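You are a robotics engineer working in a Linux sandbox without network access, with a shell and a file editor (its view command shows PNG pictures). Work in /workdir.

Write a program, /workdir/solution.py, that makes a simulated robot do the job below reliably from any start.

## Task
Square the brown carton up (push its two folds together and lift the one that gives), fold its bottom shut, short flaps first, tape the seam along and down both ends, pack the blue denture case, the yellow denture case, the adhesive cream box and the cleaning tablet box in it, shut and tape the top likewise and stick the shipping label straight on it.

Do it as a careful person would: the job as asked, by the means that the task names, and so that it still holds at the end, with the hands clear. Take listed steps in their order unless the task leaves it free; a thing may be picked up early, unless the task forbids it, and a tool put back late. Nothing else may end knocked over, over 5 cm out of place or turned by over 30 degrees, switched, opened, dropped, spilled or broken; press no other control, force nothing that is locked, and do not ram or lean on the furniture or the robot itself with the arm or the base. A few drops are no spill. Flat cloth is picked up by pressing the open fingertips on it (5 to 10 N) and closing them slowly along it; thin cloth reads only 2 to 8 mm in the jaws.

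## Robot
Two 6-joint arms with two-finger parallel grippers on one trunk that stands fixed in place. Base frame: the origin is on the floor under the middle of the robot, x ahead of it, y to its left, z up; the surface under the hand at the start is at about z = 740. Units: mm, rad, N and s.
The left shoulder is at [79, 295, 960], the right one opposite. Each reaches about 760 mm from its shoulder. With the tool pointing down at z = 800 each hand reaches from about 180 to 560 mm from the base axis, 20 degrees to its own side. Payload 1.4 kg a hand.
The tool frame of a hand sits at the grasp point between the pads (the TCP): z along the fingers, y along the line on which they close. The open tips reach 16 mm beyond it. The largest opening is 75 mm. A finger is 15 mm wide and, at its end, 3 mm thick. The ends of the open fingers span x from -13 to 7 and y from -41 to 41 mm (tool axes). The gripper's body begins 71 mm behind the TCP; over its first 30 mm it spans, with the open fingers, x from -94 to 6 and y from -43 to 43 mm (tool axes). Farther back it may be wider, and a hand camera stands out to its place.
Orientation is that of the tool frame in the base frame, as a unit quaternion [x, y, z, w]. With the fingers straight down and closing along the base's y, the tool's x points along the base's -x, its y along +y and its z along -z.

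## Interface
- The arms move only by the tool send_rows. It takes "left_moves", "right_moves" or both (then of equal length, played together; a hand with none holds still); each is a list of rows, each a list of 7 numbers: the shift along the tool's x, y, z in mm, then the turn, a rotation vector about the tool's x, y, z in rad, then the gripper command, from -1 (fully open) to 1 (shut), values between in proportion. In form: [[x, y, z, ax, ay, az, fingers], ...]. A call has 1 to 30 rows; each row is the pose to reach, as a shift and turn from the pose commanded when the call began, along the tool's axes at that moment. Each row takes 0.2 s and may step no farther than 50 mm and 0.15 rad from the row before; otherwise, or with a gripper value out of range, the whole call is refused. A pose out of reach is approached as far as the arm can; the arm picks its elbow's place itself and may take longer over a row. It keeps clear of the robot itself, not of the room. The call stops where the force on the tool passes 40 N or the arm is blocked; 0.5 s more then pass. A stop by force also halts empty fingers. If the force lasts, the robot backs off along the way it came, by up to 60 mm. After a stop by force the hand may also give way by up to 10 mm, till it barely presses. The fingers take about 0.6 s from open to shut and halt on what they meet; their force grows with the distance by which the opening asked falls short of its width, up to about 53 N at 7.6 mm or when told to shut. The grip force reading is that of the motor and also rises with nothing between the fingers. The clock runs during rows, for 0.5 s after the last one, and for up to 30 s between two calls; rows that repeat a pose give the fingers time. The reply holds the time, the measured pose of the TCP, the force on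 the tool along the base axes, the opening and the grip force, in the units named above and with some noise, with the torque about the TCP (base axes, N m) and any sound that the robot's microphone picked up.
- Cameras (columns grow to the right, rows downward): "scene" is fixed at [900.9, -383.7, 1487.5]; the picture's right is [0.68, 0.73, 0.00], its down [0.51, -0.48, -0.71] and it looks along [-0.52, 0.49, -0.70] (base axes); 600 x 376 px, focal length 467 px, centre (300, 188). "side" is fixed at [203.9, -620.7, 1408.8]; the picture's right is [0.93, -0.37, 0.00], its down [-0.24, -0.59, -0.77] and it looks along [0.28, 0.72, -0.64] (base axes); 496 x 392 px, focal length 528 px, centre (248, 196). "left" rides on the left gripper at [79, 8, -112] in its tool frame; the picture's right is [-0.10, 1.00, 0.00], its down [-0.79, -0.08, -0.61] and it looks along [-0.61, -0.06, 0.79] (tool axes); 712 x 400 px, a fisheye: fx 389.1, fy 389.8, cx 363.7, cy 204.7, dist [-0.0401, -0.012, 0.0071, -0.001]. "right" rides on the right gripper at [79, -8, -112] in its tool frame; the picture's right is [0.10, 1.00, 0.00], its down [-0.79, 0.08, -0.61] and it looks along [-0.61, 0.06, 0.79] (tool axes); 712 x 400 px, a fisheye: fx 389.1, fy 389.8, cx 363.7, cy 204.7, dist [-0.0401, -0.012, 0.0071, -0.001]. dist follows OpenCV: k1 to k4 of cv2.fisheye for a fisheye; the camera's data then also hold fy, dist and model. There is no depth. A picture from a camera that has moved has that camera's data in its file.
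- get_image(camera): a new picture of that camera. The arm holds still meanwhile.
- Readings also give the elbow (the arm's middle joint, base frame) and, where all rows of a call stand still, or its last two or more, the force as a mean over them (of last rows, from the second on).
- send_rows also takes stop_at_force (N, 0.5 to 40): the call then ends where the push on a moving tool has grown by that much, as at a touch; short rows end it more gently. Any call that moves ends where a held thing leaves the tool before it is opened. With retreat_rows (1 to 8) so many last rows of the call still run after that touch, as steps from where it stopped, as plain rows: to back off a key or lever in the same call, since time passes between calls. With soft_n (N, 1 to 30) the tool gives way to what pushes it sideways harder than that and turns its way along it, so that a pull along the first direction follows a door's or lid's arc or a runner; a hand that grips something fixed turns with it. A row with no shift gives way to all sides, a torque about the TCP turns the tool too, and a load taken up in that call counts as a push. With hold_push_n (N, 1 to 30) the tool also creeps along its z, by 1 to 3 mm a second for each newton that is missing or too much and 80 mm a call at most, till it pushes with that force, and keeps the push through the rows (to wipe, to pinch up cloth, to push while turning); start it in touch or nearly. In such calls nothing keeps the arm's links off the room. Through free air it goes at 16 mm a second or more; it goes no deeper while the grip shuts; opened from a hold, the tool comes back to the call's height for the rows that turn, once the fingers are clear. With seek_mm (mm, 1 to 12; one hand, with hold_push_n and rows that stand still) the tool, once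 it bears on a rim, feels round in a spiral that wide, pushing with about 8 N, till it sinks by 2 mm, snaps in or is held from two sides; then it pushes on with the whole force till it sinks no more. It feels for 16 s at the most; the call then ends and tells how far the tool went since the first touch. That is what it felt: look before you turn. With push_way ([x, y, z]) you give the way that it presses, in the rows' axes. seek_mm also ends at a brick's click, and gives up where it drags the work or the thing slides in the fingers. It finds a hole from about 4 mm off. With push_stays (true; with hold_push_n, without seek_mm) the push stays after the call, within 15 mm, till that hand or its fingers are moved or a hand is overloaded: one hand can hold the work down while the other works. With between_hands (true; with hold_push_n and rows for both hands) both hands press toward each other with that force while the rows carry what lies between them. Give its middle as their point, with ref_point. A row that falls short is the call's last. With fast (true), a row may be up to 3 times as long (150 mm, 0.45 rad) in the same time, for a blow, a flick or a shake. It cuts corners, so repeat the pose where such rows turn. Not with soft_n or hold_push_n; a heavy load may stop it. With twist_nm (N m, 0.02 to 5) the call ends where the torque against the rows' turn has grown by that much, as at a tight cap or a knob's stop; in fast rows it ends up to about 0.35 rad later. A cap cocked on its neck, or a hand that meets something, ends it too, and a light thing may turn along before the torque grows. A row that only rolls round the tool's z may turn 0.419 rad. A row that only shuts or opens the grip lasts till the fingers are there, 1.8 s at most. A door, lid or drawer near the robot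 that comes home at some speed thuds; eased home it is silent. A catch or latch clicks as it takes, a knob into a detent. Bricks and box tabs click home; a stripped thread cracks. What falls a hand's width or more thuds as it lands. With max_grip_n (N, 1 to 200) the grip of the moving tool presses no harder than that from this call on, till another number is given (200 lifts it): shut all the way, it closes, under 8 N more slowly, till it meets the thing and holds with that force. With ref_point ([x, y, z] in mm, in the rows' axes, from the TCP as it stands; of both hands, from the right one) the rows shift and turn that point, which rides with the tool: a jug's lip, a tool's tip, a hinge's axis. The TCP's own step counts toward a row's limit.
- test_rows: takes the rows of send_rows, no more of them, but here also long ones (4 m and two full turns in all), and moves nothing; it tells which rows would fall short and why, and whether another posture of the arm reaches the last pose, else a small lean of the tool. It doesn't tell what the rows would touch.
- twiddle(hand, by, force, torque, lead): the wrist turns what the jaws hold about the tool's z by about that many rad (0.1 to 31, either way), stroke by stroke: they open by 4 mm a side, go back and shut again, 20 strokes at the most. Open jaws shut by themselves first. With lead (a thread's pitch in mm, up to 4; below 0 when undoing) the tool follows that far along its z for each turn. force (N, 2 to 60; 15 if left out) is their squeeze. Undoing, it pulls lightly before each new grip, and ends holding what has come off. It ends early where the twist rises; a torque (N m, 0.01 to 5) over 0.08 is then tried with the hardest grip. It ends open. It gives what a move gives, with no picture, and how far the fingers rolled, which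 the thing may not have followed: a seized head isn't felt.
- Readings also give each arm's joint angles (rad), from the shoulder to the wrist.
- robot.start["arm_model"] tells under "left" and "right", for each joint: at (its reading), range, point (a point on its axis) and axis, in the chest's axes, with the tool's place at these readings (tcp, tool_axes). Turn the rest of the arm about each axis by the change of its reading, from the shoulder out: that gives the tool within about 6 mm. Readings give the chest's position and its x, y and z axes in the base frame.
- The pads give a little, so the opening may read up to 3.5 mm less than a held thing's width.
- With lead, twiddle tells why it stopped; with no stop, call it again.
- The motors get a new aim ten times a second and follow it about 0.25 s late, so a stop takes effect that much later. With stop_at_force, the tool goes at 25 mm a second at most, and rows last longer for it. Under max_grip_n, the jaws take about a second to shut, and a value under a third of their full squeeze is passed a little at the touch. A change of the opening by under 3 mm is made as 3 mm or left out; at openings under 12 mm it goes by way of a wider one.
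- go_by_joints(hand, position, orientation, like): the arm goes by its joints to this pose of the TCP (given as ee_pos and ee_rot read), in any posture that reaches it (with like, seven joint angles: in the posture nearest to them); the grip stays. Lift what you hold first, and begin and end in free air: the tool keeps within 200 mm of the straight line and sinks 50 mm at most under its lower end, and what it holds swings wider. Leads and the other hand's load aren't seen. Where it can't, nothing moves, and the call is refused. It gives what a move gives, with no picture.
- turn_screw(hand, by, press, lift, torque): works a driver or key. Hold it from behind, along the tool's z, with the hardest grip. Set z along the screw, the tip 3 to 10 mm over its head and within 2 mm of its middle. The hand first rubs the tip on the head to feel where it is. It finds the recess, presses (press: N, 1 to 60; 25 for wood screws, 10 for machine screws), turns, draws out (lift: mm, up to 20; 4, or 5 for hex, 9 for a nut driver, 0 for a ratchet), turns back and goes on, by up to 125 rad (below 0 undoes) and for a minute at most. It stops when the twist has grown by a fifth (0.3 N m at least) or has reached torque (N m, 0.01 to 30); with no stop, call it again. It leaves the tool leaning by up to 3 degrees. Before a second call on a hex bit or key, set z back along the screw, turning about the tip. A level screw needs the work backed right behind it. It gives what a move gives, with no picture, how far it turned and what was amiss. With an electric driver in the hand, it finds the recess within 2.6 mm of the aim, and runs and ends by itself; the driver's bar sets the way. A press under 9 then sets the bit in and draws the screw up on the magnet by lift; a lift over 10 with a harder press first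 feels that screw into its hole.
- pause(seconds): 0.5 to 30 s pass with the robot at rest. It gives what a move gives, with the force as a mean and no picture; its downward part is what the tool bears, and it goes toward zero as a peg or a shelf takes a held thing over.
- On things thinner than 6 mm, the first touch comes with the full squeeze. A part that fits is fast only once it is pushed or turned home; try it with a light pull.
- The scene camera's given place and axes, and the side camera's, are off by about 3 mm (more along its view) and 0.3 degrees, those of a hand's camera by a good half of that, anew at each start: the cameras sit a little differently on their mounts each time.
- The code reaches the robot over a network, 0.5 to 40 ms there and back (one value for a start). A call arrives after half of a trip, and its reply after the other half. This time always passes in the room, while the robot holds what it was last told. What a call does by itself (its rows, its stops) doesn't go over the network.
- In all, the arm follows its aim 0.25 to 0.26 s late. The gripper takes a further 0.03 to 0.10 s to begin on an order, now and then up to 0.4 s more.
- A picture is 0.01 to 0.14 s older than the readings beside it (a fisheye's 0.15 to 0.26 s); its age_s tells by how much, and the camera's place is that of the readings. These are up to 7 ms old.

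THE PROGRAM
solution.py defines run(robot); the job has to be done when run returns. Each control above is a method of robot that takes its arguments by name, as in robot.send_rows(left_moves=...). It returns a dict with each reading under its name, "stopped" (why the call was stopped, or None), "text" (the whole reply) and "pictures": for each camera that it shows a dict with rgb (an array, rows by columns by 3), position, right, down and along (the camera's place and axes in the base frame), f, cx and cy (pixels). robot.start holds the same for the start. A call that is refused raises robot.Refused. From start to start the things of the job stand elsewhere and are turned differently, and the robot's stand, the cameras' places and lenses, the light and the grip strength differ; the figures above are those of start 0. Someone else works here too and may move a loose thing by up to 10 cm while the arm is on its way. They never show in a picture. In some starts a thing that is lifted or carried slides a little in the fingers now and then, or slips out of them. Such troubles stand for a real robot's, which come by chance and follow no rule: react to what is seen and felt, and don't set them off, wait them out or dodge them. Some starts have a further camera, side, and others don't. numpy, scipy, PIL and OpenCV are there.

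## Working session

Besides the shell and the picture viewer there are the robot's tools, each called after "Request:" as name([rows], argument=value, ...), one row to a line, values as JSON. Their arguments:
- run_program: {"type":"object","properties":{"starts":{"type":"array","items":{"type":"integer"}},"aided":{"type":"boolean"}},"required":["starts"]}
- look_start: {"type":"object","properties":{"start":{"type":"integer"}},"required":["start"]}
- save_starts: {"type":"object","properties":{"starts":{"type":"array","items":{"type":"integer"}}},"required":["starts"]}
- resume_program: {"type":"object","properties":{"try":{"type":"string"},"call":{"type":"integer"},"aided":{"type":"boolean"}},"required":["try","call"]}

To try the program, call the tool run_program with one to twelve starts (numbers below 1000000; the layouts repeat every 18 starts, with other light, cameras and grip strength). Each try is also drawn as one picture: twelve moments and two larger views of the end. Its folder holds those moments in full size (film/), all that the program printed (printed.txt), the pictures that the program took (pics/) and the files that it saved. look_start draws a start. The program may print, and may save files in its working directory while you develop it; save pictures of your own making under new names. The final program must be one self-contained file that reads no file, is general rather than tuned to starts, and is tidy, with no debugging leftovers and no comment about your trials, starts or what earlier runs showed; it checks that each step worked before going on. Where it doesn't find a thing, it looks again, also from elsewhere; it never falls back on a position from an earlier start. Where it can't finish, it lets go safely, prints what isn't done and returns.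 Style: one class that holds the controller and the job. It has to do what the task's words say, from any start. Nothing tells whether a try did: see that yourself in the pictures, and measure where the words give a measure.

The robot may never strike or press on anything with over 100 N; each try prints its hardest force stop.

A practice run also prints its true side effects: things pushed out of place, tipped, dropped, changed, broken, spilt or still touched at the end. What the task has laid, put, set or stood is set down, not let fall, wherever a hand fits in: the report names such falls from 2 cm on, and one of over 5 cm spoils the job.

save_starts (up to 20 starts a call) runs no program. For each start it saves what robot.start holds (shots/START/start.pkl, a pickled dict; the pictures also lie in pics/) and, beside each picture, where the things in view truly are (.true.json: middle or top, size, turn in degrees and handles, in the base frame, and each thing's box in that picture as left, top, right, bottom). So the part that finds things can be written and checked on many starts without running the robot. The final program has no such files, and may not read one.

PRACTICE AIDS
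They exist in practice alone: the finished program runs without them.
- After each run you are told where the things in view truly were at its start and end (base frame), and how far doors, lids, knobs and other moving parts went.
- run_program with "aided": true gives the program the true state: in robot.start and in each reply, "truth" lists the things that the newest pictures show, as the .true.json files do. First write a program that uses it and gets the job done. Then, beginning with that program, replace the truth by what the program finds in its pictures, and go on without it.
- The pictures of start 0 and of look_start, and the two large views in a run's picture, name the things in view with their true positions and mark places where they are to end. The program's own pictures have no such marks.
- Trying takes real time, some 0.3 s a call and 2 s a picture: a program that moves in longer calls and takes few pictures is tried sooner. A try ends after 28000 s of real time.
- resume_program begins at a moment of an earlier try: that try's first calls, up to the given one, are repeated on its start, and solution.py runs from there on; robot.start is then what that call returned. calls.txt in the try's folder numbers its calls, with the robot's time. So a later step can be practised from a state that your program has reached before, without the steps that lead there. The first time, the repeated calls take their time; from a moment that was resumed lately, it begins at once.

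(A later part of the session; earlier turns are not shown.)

```bash
cd /workdir && ls -la f/ && wc -l f/*
```

```text
total 140
drwxr-xr-x  2 agent agent  4096 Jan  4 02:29 .
drwxr-xr-x 11 agent agent  4096 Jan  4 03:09 ..
-rw-r--r--  1 agent agent  9849 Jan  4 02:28 00_head.py
-rw-r--r--  1 agent agent  9146 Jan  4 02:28 05_things.py
-rw-r--r--  1 agent agent  6665 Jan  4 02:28 10_see.py
-rw-r--r--  1 agent agent 14879 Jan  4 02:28 20_arm.py
-rw-r--r--  1 agent agent 10381 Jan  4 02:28 30_look.py
-rw-r--r--  1 agent agent  6214 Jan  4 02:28 35_find.py
-rw-r--r--  1 agent agent  9446 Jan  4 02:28 40_square.py
-rw-r--r--  1 agent agent 11285 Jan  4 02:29 50_close.py
-rw-r--r--  1 agent agent  3516 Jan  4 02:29 55_turn.py
-rw-r--r--  1 agent agent  7139 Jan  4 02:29 60_gun.py
-rw-r--r--  1 agent agent  7118 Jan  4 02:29 70_pack.py
-rw-r--r--  1 agent agent  3500 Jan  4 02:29 80_label.py
-rw-r--r--  1 agent agent   585 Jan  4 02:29 85_job.py
-rw-r--r--  1 agent agent  1674 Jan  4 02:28 dev0.py
-rw-r--r--  1 agent agent  4216 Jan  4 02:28 dev1.py
   250 f/00_head.py
   179 f/05_things.py
   125 f/10_see.py
   258 f/20_arm.py
   166 f/30_look.py
   115 f/35_find.py
   151 f/40_square.py
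   208 f/50_close.py
    59 f/55_turn.py
   139 f/60_gun.py
   128 f/70_pack.py
    71 f/80_label.py
     8 f/85_job.py
    31 f/dev0.py
    72 f/dev1.py
  1960 total
```

```bash
cd /workdir && cat f/00_head.py f/05_things.py f/10_see.py
```

```text
"""Builds a flat carton, packs it, tapes it shut and labels it, with two soft arms.

Lengths are in mm, angles in degrees, forces in N. A pose is a pair of a place and axes, a box is a pose with half sizes.
The geometry takes any leading dimensions, so that whole paths, and many candidates for them, are worked out at once.
"""
import itertools

import cv2
import numpy as np
from scipy import ndimage
from scipy.spatial.transform import Rotation

rad, deg = np.radians, np.degrees
EX, EY, EZ = EYE = np.eye(3)
HANDS = ("left", "right")
SIDE = {"left": 1.0, "right": -1.0}
OTHER = {"left": "right", "right": "left"}
TABLE = 740.0

JOINT_LOW = np.array([-148, -88, 2, -88, 2, -118.0])
JOINT_HIGH = np.array([173, 118, 175, 88, 178, 118.0])
STIFFNESS = rad([80, 80, 80, 10, 10, 10])  # N m for each degree
FRICTION = np.array([0.35, 1.0, 0.8, 0.09, 0.1, 0.08])
MOST_TORQUE = np.array([5, 6, 5, 2.5, 2.5, 1.2])

# An arm's error: six joint offsets, its shift, its pitch, the wrist's softness, and its camera's shift and turn.
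USUAL_ERROR = np.array([0, 0.6, 0, 1.0, 0, 0, 1, 0, 2, -0.8, 0.9, 0, 0, 0, 0, 0, 0])
ERROR_SPREAD = np.array([0.4, 0.4, 0.4, 2.5, 2, 2.5, 2, 4, 1.5, 0.3, 0.2, 1.7, 1.7, 1.7, 0.17, 0.17, 0.17])

# Spheres (x, y, z, radius) in the tool's axes; a finger's y counts from its pad.
FINGER = np.array([(-3, 1.5, 14, 2), (5, 1.5, 14, 2), (-10, 3, 4, 3), (4, 3, 4, 3), (-19, 4, -6, 4), (3, 4, -6, 4), (-27, 6, -18, 6),
                   (1, 6, -18, 6), (-35, 8, -30, 8), (-1, 8, -30, 8), (-43, 14, -50, 14), (-7, 14, -50, 14), (-84, 14, -63, 12)])
PALM = np.array([(x, y, -77, 12) for x in (-83, -44, -5) for y in (-32, 0, 32)] + [(-44, 0, z, 31) for z in (-108, -132, -156, -180)]
                + [(x, 0, x / 7 - 134, 9) for x in range(-12, 70, 11)] + [(86, 0, -126, 21)])
TIP_SPHERES = 8
TIP, HEEL = np.array([0, 0, 16.0]), np.array([-5, 0, 16.0])
TRUNK = [(np.array(box[:3]), EYE, np.array(box[3:])) for box in (
    (0, 0, 825, 190, 440, 37), (0, 0, 1200, 40, 40, 400), (60, 300, 940, 52, 52, 85), (60, -300, 940, 52, 52, 85))]


def vec(*parts):
    return np.stack(np.broadcast_arrays(*parts), -1).astype(float)


def size(v):
    return np.linalg.norm(v, axis=-1)


def unit(v):
    return v / size(v)[..., None]


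def times(amount, v):
    return np.asarray(amount)[..., None] * v


def sin(angle):
    return np.sin(rad(angle))


def cos(angle):
    return np.cos(rad(angle))


def heading(v):
    return deg(np.arctan2(v[..., 1], v[..., 0]))


def wrap(angle, period=360):
    return (angle + period / 2) % period - period / 2


def turn(axis, angle):
    skew, angle = np.cross(EYE, np.asarray(axis)[..., None, :]), np.asarray(angle)[..., None, None]
    return EYE + sin(angle) * skew + (1 - cos(angle)) * (skew @ skew)


def spin(v):
    """The turn about v by its length."""
    return turn(v / (size(v)[..., None] + 1e-12), size(v))


def spun(axes):
    return deg(Rotation.from_matrix(axes.reshape(-1, 3, 3)).as_rotvec()).reshape(axes.shape[:-1])


def back(axes):
    return np.swapaxes(axes, -1, -2)


def apply(axes, v):
    return (axes @ np.asarray(v, float)[..., None])[..., 0]


def frame(z, y):
    z, y = np.broadcast_arrays(unit(z), y)
    y = unit(y - times((y * z).sum(-1), z))
    return np.stack([np.cross(y, z), y, z], -1)


def leaning(x, y, roll):
    """The tool pointing down, rolled about the vertical and then leant toward x and y."""
    return spin(vec(y, np.negative(x), 0)) @ turn(EZ, roll) @ frame(-EZ, EY)


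def within(outer, inner):
    """A pose or box given in the axes of another pose."""
    return (outer[0] + apply(outer[1], inner[0]), outer[1] @ inner[1], *inner[2:])


def inverse(pose):
    return -apply(back(pose[1]), pose[0]), back(pose[1])


def shifted(pose, by):
    return (pose[0] + by, *pose[1:])


def grown(box, by):
    return box[0], box[1], box[2] + by


def withdrawn(pose, by):
    """The tool drawn back along its fingers."""
    return pose[0] - times(by, pose[1][..., 2]), pose[1]


def tool_at(point, axes, spot=TIP):
    """The pose at which that spot of the tool lies on the point."""
    return point - apply(axes, spot), axes


def rows(path):
    """The path with as many places as axes, and at least one row."""
    shape = np.broadcast_shapes(path[0].shape[:-1], path[1].shape[:-2], (1,))
    return np.broadcast_to(path[0], shape + (3,)), np.broadcast_to(path[1], shape + (3, 3))


def row(path, index):
    places, axes = rows(path)
    return places[..., index, :], axes[..., index, :, :]


def joined(*paths):
    paths = [rows(path) for path in paths]
    lead = np.broadcast_shapes(*(path[0].shape[:-2] for path in paths))
    return tuple(np.concatenate([np.broadcast_to(path[k], lead + path[k].shape[-2 - k:]) for path in paths], -2 - k) for k in (0, 1))


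def least(*values):
    return np.min(np.broadcast_arrays(*values), 0)


def chain(hand, q):
    """The tool's pose, the axes behind joint 4, and the places of shoulder, elbow, joint 4 and wrist."""
    side = SIDE[hand]
    base = turn(EZ, -side * q[..., 0])
    points = [vec(60, 300 * side, 960) + 20 * base[..., 0]]
    for k, link in enumerate(((0, 0, 264), (-60, 0, 245), (0, 0, 74))):
        axes = base @ turn(EY, q[..., 1:k + 2].sum(-1))
        points.append(points[-1] + apply(axes, link))
    tool = axes @ turn(EX, side * (90 - q[..., 4])) @ turn(EZ, -side * q[..., 5])
    return (points[-1] + apply(tool, (44, 0, 166.3)), tool), axes, points


def solve(hand, pose):
    """The joint angles for a pose, and how much farther the arm could stretch."""
    side, forearm, crook = SIDE[hand], np.hypot(245, 60), deg(np.arctan2(60, 245))
    wrist = pose[0] - apply(pose[1], (44, 0, 166.3)) - vec(60, 300 * side, 960)
    axes = turn(EZ, -heading(wrist)) @ pose[1]
    lean, swing = (heading(axes[..., ::-2, 2]) + 30) % 360 - 30, deg(np.arcsin(np.clip(-axes[..., 1, 2], -1, 1)))
    roll = heading((turn(EX, -swing) @ turn(EY, -lean) @ axes)[..., 0])
    reach = vec(wrist[..., 2] - 74 * cos(lean), size(wrist[..., :2]) - 20 - 74 * sin(lean))
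    bend = deg(np.arccos(np.clip((size(reach) ** 2 - 264 ** 2 - forearm ** 2) / (2 * 264 * forearm), -1, 1)))
    upper = heading(reach) - heading(vec(264 + forearm * cos(bend), forearm * sin(bend)))
    q = vec(-side * heading(wrist), upper, bend + crook, lean - upper - bend - crook, 90 - side * swing, -side * roll)
    return q, 264 + forearm - size(reach)


def jacobian(hand, q, spot):
    """For each joint, how a spot of the tool shifts (m) and turns for each rad."""
    tool, axes, (shoulder, elbow, fourth, wrist) = chain(hand, q)
    side, point = SIDE[hand], tool[0] + apply(tool[1], spot)
    joints = [(-side * EZ, vec(60, 300 * side, 0)), (axes[..., 1], shoulder), (axes[..., 1], elbow), (axes[..., 1], fourth),
              (-side * axes[..., 0], wrist), (-side * tool[1][..., 2], wrist)]
    return np.stack([np.concatenate(np.broadcast_arrays(np.cross(axis, point - at) / 1000, axis), -1) for axis, at in joints], -2)


def sag(q, error):
    """How far the links stand from where the motors read, by their offsets and their weight."""
    lean, swing = q[..., 1:4].sum(-1), q[..., 4] - 90
    wrist = sin(lean) * (0.69 + 0.62 * cos(swing)), 0.62 * sin(swing) * cos(lean)
    elbow = wrist[0] + 4.5 * sin(q[..., 1] + q[..., 2] - 14)
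    soft = [error[10] * (0.37 * torque + 0.12 * np.tanh(torque / 0.05)) for torque in wrist]
    return error[:6] + vec(0, 0.03 * (elbow + 7.2 * sin(q[..., 1])), 0.03 * elbow, *soft, 0)


def mounting(error):
    pivot, axes = vec(60, 0, 960), turn(EY, error[9])
    return pivot + error[6:9] - axes @ pivot, axes


def true_pose(hand, q, error):
    return within(mounting(error), chain(hand, q + sag(q, error))[0])


def arm_error(hand, home, shares=0):
    """The error that is off the usual one by those shares of its spread. Its shift counts at the tool, in the home posture."""
    error = USUAL_ERROR + ERROR_SPREAD * shares
    error[6:9] += error[6:9] + chain(hand, home)[0][0] - true_pose(hand, home, error)[0]
    return error


def motor_angles(hand, pose, error):
    """What the motors read at a true pose, and the margin to the nearest limit."""
    q, spare = solve(hand, within(inverse(mounting(error)), pose))
    q = q - sag(q - error[:6], error)
    return q, np.minimum(np.minimum(q - JOINT_LOW, JOINT_HIGH - q).min(-1), spare / 2)


def box_gap(spheres, box):
    """For each pose and sphere, its distance from the box."""
    local = np.abs((spheres[0] - np.asarray(box[0])[..., None, :]) @ box[1]) - box[2]
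    return size(np.maximum(local, 0)) + np.minimum(local.max(-1), 0) - spheres[1]


def sphere_gap(one, other):
    square = (one[0] ** 2).sum(-1)[..., None] + (other[0] ** 2).sum(-1)[..., None, :] - 2 * one[0] @ back(other[0])
    return (np.sqrt(np.maximum(square, 0)) - one[1][:, None] - other[1]).min((-1, -2))


def all_of(spheres):
    """The spheres of a whole path as one set."""
    return spheres[0].reshape(1, -1, 3), np.resize(spheres[1], spheres[0].size // 3)


def search(score, *bounds, rounds=8, crowd=96):
    """The parameters within the bounds that score highest, and that score. score gets a column of values for each."""
    low, high = np.array(bounds, float).T
    chance = np.random.default_rng(0)
    tried = chance.uniform(low, high, (4 * crowd, len(low)))
    scores = score(*tried.T[..., None])
    for _ in range(rounds):
        top = np.argsort(-scores)[:crowd // 6]
        tried, scores = tried[top], scores[top]
        parents = tried[chance.integers(len(top), size=crowd) ** 2 // len(top)]
        spread = (0.7 * tried.std(0) + 0.02 * (high - low)) * chance.uniform(0.1, 1, (crowd, 1))
        new = np.clip(parents + spread * chance.normal(size=parents.shape), low, high)
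        tried, scores = np.vstack([tried, new]), np.r_[scores, score(*new.T[..., None])]
    return tried[scores.argmax()], scores.max()


FACINGS = (0, 90, 180, 270)


def hinge(facing, angle):
    """The hinge of the upper flap on the wall that faces that way, folded in by the angle: x out of the flap, z to its rim."""
    return within((0, turn(EZ, facing)), (vec(70, 0, 48) if facing % 180 else vec(95, 0, 44.5), turn(EY, np.negative(angle))))


def flap(carton, facing, angle):
    return within(within(carton, hinge(facing, angle)), (vec(0, 0, 35), EYE, vec(1.75, 95 if facing % 180 else 67, 35)))


def on_flap(carton, facing, angle, along, out):
    return within(within(carton, hinge(facing, angle)), (vec(3, along, out), EYE))[0]


def flap_grip(carton, facing, angle, slant, along, out=52, side=-1):
    """The jaws round a flap, the fingers slanting along its hinge. side tells which way round they are."""
    return within(within(carton, hinge(facing, angle)), (vec(0, along, out), frame(vec(0, sin(slant), -cos(slant)), times(np.sign(side), EX))))


def across_seam(carton, along, out=0, up=0, lean=38):
    """The right hand's fingers lying across the seam, or drawn out from there, to keep the long flaps down."""
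    return within(carton, tool_at(vec(along, 16 - out, 46 + up), frame(vec(0, sin(lean), -cos(lean)), EX), HEEL))


def body(carton, above=48):
    """The standing carton's box from the table up to that height over its middle."""
    below = carton[0][..., 2] - TABLE
    return within(carton, (vec(0, 0, (above - below) / 2), EYE, vec(97, 72, (above + below) / 2)))


# The tape gun's axes: x toward its roller, y toward its roll, z up as it lies.
ROLLER = vec(142, -47, 0)
GUN_WEIGHT = 4.7
GUN_SPHERES = np.array([(x, -15, 0, 18) for x in (-140, -112, -84, -56)] + [(35, 12, 0, 56), (-20, -15, -10, 22), (95, -30, -22, 12), (125, -25, 0, 14)]
                       + [(142, -47, z, 13) for z in (-17, 0, 17)])


# The roller's way over the carton: along, up, the gun's slope, and its push along and up.
SEAM = {"near end": [(-135, 70, 82, 0, 0), (-122, 12, 82, 0, 0), (-111, 12, 82, 0, 0), (-110, 12, 82, 4.5, 0), (-110, 42, 88, 4.5, 0)],
        "near top": [(-111, 42, 88, 0, 0), (-118, 48, 88, 0, 0), (-112, 73, 88, 0, 0), (-86, 73, 88, 0, 0), (-84, 64, 88, 0, 0), (-84, 63, 88, 0, -5), (-40, 63, 85, 0, -5)],
        "top": [(86, 63, 42, 0, -6), (86, 64, 42, 0, 0)],
        "far end": [(97, 71, 40, 0, 0), (121, 64, 36, 0, 0), (121, 40, 36, 0, 0), (111, 38, 36, 0, 0), (110, 38, 36, -4.5, 0), (110, 12, 36, -4.5, 0)],
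        "cut": [(112, 12, 62, -4, 0)]}


def gun_grip(facing):
    """The jaws round the gun's handle, with the hand's camera toward the roller (1) or away from it (-1)."""
    return vec(-52 + 8 * facing, -16.5, -7), frame(-EZ, -facing * EY)


def gun_on(carton, along, up, slope, across=0, yaw=0, tilt=0):
    """The gun with its roller at that place in the plane of the seam."""
    return within(carton, tool_at(vec(along, across, up), spin(vec(tilt, 0, yaw)) @ frame(EY, vec(-sin(slope), 0, cos(slope))), ROLLER))


GOODS = {"blue denture case": vec(78, 58, 36), "yellow denture case": vec(78, 58, 36), "cleaning tablet box": vec(70, 45, 34),
         "adhesive cream box": vec(105, 30, 24)}
# Where each lies in the carton: along, across, the height under it, its turn, and its play lengthwise.
SLOTS = dict(zip(GOODS, ((53, 0, -42, 90, 20), (-28, -29, -42, 0, 5), (-28, 34, -42, 0, 5), (-17, 0, -6, 90, 5))))
SPREAD = -15
FOOTPRINT = np.array([(x, y, 15, 0) for x in (-97, -48, 0, 48, 97) for y in (-72, -24, 24, 72)])
CORNERS = vec(*np.meshgrid((-1, 1), (-1, 1), (-1, 1), indexing="ij")).reshape(8, 3)


def spheres_at(path, spheres):
    return path[0][..., None, :] + spheres[:, :3] @ back(path[1]), spheres[:, 3]


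def walls(carton):
    """The open carton's sides and flaps."""
    return [box for facing in FACINGS for box in (
        within(within(carton, hinge(facing, 0)), (vec(1, 0, -48), EYE, vec(2, 97 if facing % 180 else 72, 48))), flap(carton, facing, SPREAD * (facing % 180 > 0)))]


def resting(place, axes, half):
    """A tilted box with its lowest corner at the place's height."""
    return place + times(apply(np.abs(axes), half)[..., 2], EZ), axes


def label_grip(label, pitch, yaw, side, back=0):
    """The jaws above and below the label's near end. The label's x points to its far end."""
    return within(label, tool_at(vec(-41 - back, 0, 0), turn(EY, pitch) @ turn(EZ, yaw) @ frame(EX, times(np.sign(side), EZ))))


# What stands round the work, in the axes of the bench: the room's wall, its door's lever and the leaflet on its easel.
FURNITURE = {"wall": (vec(0, 898, 400), EYE, vec(2000, 500, 1000)), "lever": (vec(-355, 385, 281), EYE, vec(80, 28, 18)),
             "leaflet": within((vec(329, 75, 133), turn(EY, 35)), (vec(100, 0, 0), EYE, vec(108, 216, 168)))}
BENCH_EDGE = -165
# The edges of the bench and of the mat on it: their ends, and the direction across them.
BENCH_RIMS = [(np.linspace(*ends, 30), across) for *ends, across in (
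    ((-165, -410, 0), (-165, -10, 0), EX), ((-165, 0, 0), (-165, 400, 0), EX), ((-160, -420, 0), (440, -420, 0), EY),
    ((-160, 405, 0), (340, 405, 0), EY), ((447, -410, 0), (447, -140, 0), EX))]


def level(x, y, yaw, z=TABLE):
    return vec(x, y, z), turn(EZ, yaw)


def placing(pose):
    return vec(*pose[0][:2], heading(pose[1][:, 0]))


def apart(one, other):
    """How far two poses differ, in mm and degrees together."""
    return np.hypot(size(one[0] - other[0]), size(spun(one[1] @ back(other[1]))))


def between(first, last, share):
    return first[0] + times(share, last[0] - first[0]), spin(times(share, spun(last[1] @ back(first[1])))) @ first[1]


def outline(path, half, count=5):
    """Points along the edges of a box that goes along the path."""
    points = np.array([point for point in itertools.product(np.linspace(-1, 1, count), repeat=3) if sorted(np.abs(point))[1] == 1])
    return spheres_at(rows(path), np.c_[points * half, np.zeros(len(points))])


def clearance(spheres, boxes):
    return least(*(box_gap(spheres, box).min((-1, -2)) for box in boxes))


def panels(carton, shear=0, upper=(0, 0, 0, 0), lower=(0, 0, 0, 0)):
    """The walls and flaps of a carton that is out of square by the shear, with the flaps folded in by those angles."""
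    boxes = []
    for facing, *angles in zip(FACINGS, upper, lower):
        long = facing % 180 > 0
        wall = within(carton, (turn(EZ, facing + shear * long)[..., 0] * (70 if long else 95), turn(EZ, facing + shear * (not long))))
        boxes.append(within(wall, (vec(1.75, 0, 0), EYE, vec(1.75, 95 if long else 70, 48))))
        for end, angle in zip((1, -1), angles):
            crease = within(wall, (vec(0, 0, end * (48 if long else 44.5)), turn(EY, -end * np.asarray(angle))))
            boxes.append(within(crease, (vec(1.75, 0, 35 * end), EYE, vec(1.75, 95 if long else 64, 35))))
    return boxes


def lying(flat, angle):
    """The carton on a long wall, with its bottom toward the robot, opened by the angle from where it lay flat."""
    return within(flat, (vec(0, 70 - 70 * cos(angle), 3.5 + 70 * sin(angle)), frame(-EX, EZ)))


def flat_under(x, y, yaw, angle=2):
    """Where the carton lay flat, from where its middle is."""
    return within(level(x, y, yaw), (vec(0, 70 * cos(angle) - 70, 0), EYE))


def flat_panels(x, y, yaw, angle=2):
    return panels(lying(flat_under(x, y, yaw, angle), angle), angle - 90)


# For squaring: the corner of each hand that lies in its fold, and the jaws' opening.
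FOLD_SPOT = {"left": vec(7, -3, 16), "right": vec(7, -13, 16)}
FOLD_JAWS = {"left": 0, "right": 26}


def at_fold(flat, hand, along, lean, angle=2, slide=0, out=0, up=0):
    """The hand at its fold, or that far out of it and over it, when the carton has opened by the angle."""
    if hand == "left":
        point, lean = vec(along, 165 - slide + out + 0 * angle, 3.2 + up), (lean[0], lean[1] - slide / 6)
    else:
        point = vec(along, -25 - 140 * cos(angle) - slide - out, 4.4 + 140 * sin(angle) + up)
    return within(flat, tool_at(point, turn(EX, lean[1]) @ leaning(lean[0], 0, 0), FOLD_SPOT[hand]))


# The boxes that bear each thing's colour, and the height at which it lies.
CASE = [(np.zeros(3), EYE, vec(*half, 18)) for half in ((39, 19), (35.5, 25.5), (29, 29))]
SHAPES = {"gun": ([(vec(x, -16.5, 0), EYE, vec(16.2, 10.3, 15.5)) for x in (-137, -104.5, -72, -39.5)]
                  + [(vec(35, 9.5, 25), turn(EZ, yaw), vec(34, 14, 1)) for yaw in (0, 45, 90, 135)], 29),
          "label": ([(np.zeros(3), EYE, vec(57, 38, 0.3))], 75), "blue denture case": (CASE, 18), "yellow denture case": (CASE, 18),
          "cleaning tablet box": ([(np.zeros(3), EYE, vec(35, 22.5, 17))], 17), "adhesive cream box": ([(11.5 * EZ, EYE, vec(52.5, 15, 0.5))], 12)}
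# The boxes that the arms keep clear of. The label's first is its feeder.
HULLS = {"gun": [(vec(-87, -16, 0), EYE, vec(67, 12, 18)), (vec(35, 10, 0), EYE, vec(53, 53, 29)), (vec(115, -35, 0), EYE, vec(40, 25, 29))],
         "label": [(vec(26, 0, -37), EYE, vec(59, 60, 38)), *SHAPES["label"][0]], **{name: [(np.zeros(3), EYE, whole / 2)] for name, whole in GOODS.items()}}


def shape(name, pose):
    return [within(pose, box) for box in SHAPES[name][0]]


# Colours as ranges: the least and most hue, the least and most saturation, the least brightness, and their worth.
WHITE = (-99, 399, -1, 0.16, 2.1, 1)
COLOURS = {"carton": [(20, 46, 0.25, 0.5, 0.2, 1), (20, 60, 0.4, 2, 0.2, 0)], "tape": [(20, 48, 0.5, 2, 0.2, 1)], "gun": [(-15, 14, 0.42, 2, 0.3, 1)],
           "label": [WHITE], "blue denture case": [(195, 230, 0.36, 2, 0.3, 1)], "yellow denture case": [(34, 62, 0.52, 2, 0.5, 1)],
           "cleaning tablet box": [(236, 295, 0.11, 2, 0.4, 1)], "adhesive cream box": [WHITE, (110, 185, 0.12, 2, 1, 1)]}
CARD = vec(2.36, 2, 1.5)
GLIMPSED, SEEN, WELL_SEEN = 0.55, 0.7, 0.85
# A finger's and the palm's corners, as the hand's own camera sees them.
FINGER_RIM = np.array([(x, y, z) for x, z, thick in ((7, 16, 3), (-5, 16, 3), (7, -45, 26), (7, -62, 26), (-55, -42, 26), (-97, -56, 26)) for y in (-1, thick)])
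PALM_RIM = np.array([(x, y, z) for x in (-97, 6) for y in range(-45, 46, 10) for z in (-64, -88)])
LENS = vec(79, 0, -112)


def aimed(target, far, axes, off=25):
    """The tool's pose at which its camera has the target that far away, and that far off the fingers' line."""
    return tool_at(target, axes, LENS + times(far, vec(-sin(off), 0, cos(off))))


def camera_pose(picture):
    return vec(*picture["position"]), vec(*(picture[axis] for axis in ("right", "down", "along")))


def sharpened(rgb):
    """The picture with each pixel on the light or the dark side of an edge, not between."""
    rgb = np.float32(cv2.GaussianBlur(rgb, (0, 0), 0.8))
    light, dark = cv2.dilate(rgb, None), cv2.erode(rgb, None)
    return np.uint8(np.where((2 * rgb - light - dark).sum(-1, keepdims=True) > 0, light, dark))


def view_of(camera, picture):
    rgb = np.asarray(picture["rgb"])
    return dict(camera=camera, rgb=rgb, planes=cv2.split(sharpened(rgb)), clear=np.ones(rgb.shape[:2], np.uint8), pose=camera_pose(picture),
                focal=vec(picture["f"], picture.get("fy", picture["f"])), centre=vec(picture["cx"], picture["cy"]), bend=picture.get("dist"))


def to_pixels(view, points):
    local = (points - view["pose"][0]) @ view["pose"][1]
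    off = size(local[..., :2]) + 1e-9
    angle = np.minimum(np.arctan2(off, local[..., 2]), 1.5)
    out = np.tan(angle) if view["bend"] is None else angle * np.polyval([*view["bend"][::-1], 1], angle ** 2)
    return view["centre"] + view["focal"] * times(out / off, local[..., :2])


def to_rays(view, pixels):
    """The pixels' directions in the camera's axes."""
    flat = (pixels - view["centre"]) / view["focal"]
    out = size(flat) + 1e-9
    angle = np.arctan(out)
    for _ in range(0 if view["bend"] is None else 6):
        angle = out / np.polyval([*view["bend"][::-1], 1], angle ** 2)
    return np.concatenate([times(np.sin(angle) / out, flat), np.cos(angle)[..., None]], -1)


def sample(image, pixels):
    return ndimage.map_coordinates(image, [pixels[..., 1], pixels[..., 0]], np.float32, order=1)


def colour(view, pixels):
    return np.stack([sample(plane, pixels) for plane in view["planes"]], -1)


def cover_hull(view, points):
    hull = cv2.convexHull(to_pixels(view, points).astype(np.int32))
    cv2.polylines(cv2.fillConvexPoly(view["clear"], hull, 0), [hull], True, 0, 9)


def cover_spheres(view, centres, radii):
    radii = view["focal"][0] * 1.1 * np.minimum(radii / size(centres - view["pose"][0]), 1)
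    for centre, radius in zip(to_pixels(view, centres).astype(int).tolist(), radii):
        cv2.circle(view["clear"], centre, int(radius), 0, -1)


def likeness(rgb, name):
    """From -1 to 1, how much these colours, in shares of grey, are that thing's."""
    hue, saturation, brightness = np.moveaxis(cv2.cvtColor(np.float32(rgb).reshape(1, -1, 3), cv2.COLOR_RGB2HSV).reshape(rgb.shape), -1, 0)
    hue = (hue + 40) % 360 - 40
    return np.max([least((hue - first) / 4, (last - hue) / 4, (saturation - pale) / 0.04, (deep - saturation) / 0.04, (brightness / dark - 1) / 0.15, worth)
                   for first, last, pale, deep, dark, worth in COLOURS[name]], 0).clip(-1)


def entry(eye, rays, box):
    """At which share of each ray the box begins, and across which of its axes."""
    start, half = (np.float32(v)[..., None] for v in (apply(back(box[1]), eye - box[0]), box[2]))
    pace = 1 / (np.float32(back(box[1])) @ np.float32(rays.T) + 1e-9)
    middle, depth = -start * pace, half * abs(pace)
    near, far = np.moveaxis(middle - depth, -2, 0), np.moveaxis(middle + depth, -2, 0)
    first, last = np.maximum(np.maximum(*near[:2]), near[2]), np.minimum(np.minimum(*far[:2]), far[2])
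    return np.where((first < last) & (first > 0), first, np.inf), (first == near[1]) + np.uint8(2) * (first == near[2])


def faces(eye, rays, boxes):
    """For each ray, a number for the face that it meets first, or 0."""
    nearest, face = np.float32(np.inf), np.uint8(0)
    for k, box in enumerate(boxes):
        share, axis = entry(eye, rays, box)
        nearest, face = np.minimum(share, nearest), np.where(share < nearest, axis + np.uint8(3 * k + 1), face)
    return face


def matches(views):
    """Rows of two views' numbers and a ray of each toward what seems the same spot."""
    sift, seen, found = cv2.SIFT_create(1000, contrastThreshold=0.02), [], []
    for i, view in enumerate(views):
        keys, marks = sift.detectAndCompute(cv2.cvtColor(view["rgb"], cv2.COLOR_RGB2GRAY), cv2.erode(view["clear"], np.ones((7, 7))))
        if len(keys) > 9:
            marks, rays = np.sqrt(marks / marks.sum(1, keepdims=True)), to_rays(view, np.array([key.pt for key in keys]) - 0.25)
            for j, other_marks, other_rays in seen:
                unlike = 1 - marks @ other_marks.T
                best, two = unlike.argmin(1), np.partition(unlike, 1, 1)[:, :2]
                sure = (unlike.argmin(0)[best] == np.arange(len(marks))) & (two[:, 0] < 0.64 * two[:, 1])
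                found.append(np.c_[np.full((len(rays), 2), (i, j)), rays, other_rays[best]][sure][::sure.sum() // 60 + 1])
            seen.append((i, marks, rays))
    return np.vstack(found)


def crossing(eyes, axes, pairs):
    """By how many pixels the paired rays miss each other, and whether they meet at a likely place."""
    i, j = pairs[:, :2].T.astype(int)
    one, other, base = np.einsum("nij,nj->ni", axes[i], pairs[:, 2:5]), np.einsum("nij,nj->ni", axes[j], pairs[:, 5:]), eyes[j] - eyes[i]
    normal = np.cross(one, other)
    square = (normal ** 2).sum(1) + 1e-9
    far = np.array([(np.cross(base, ray) * normal).sum(1) / square for ray in (other, one)])
    return 390 * (normal * base).sum(1) / np.sqrt(square) / (np.hypot(*far) + 1e-9), (far > 80).all(0) & (far < 1200).all(0) & (square > 0.01)
```

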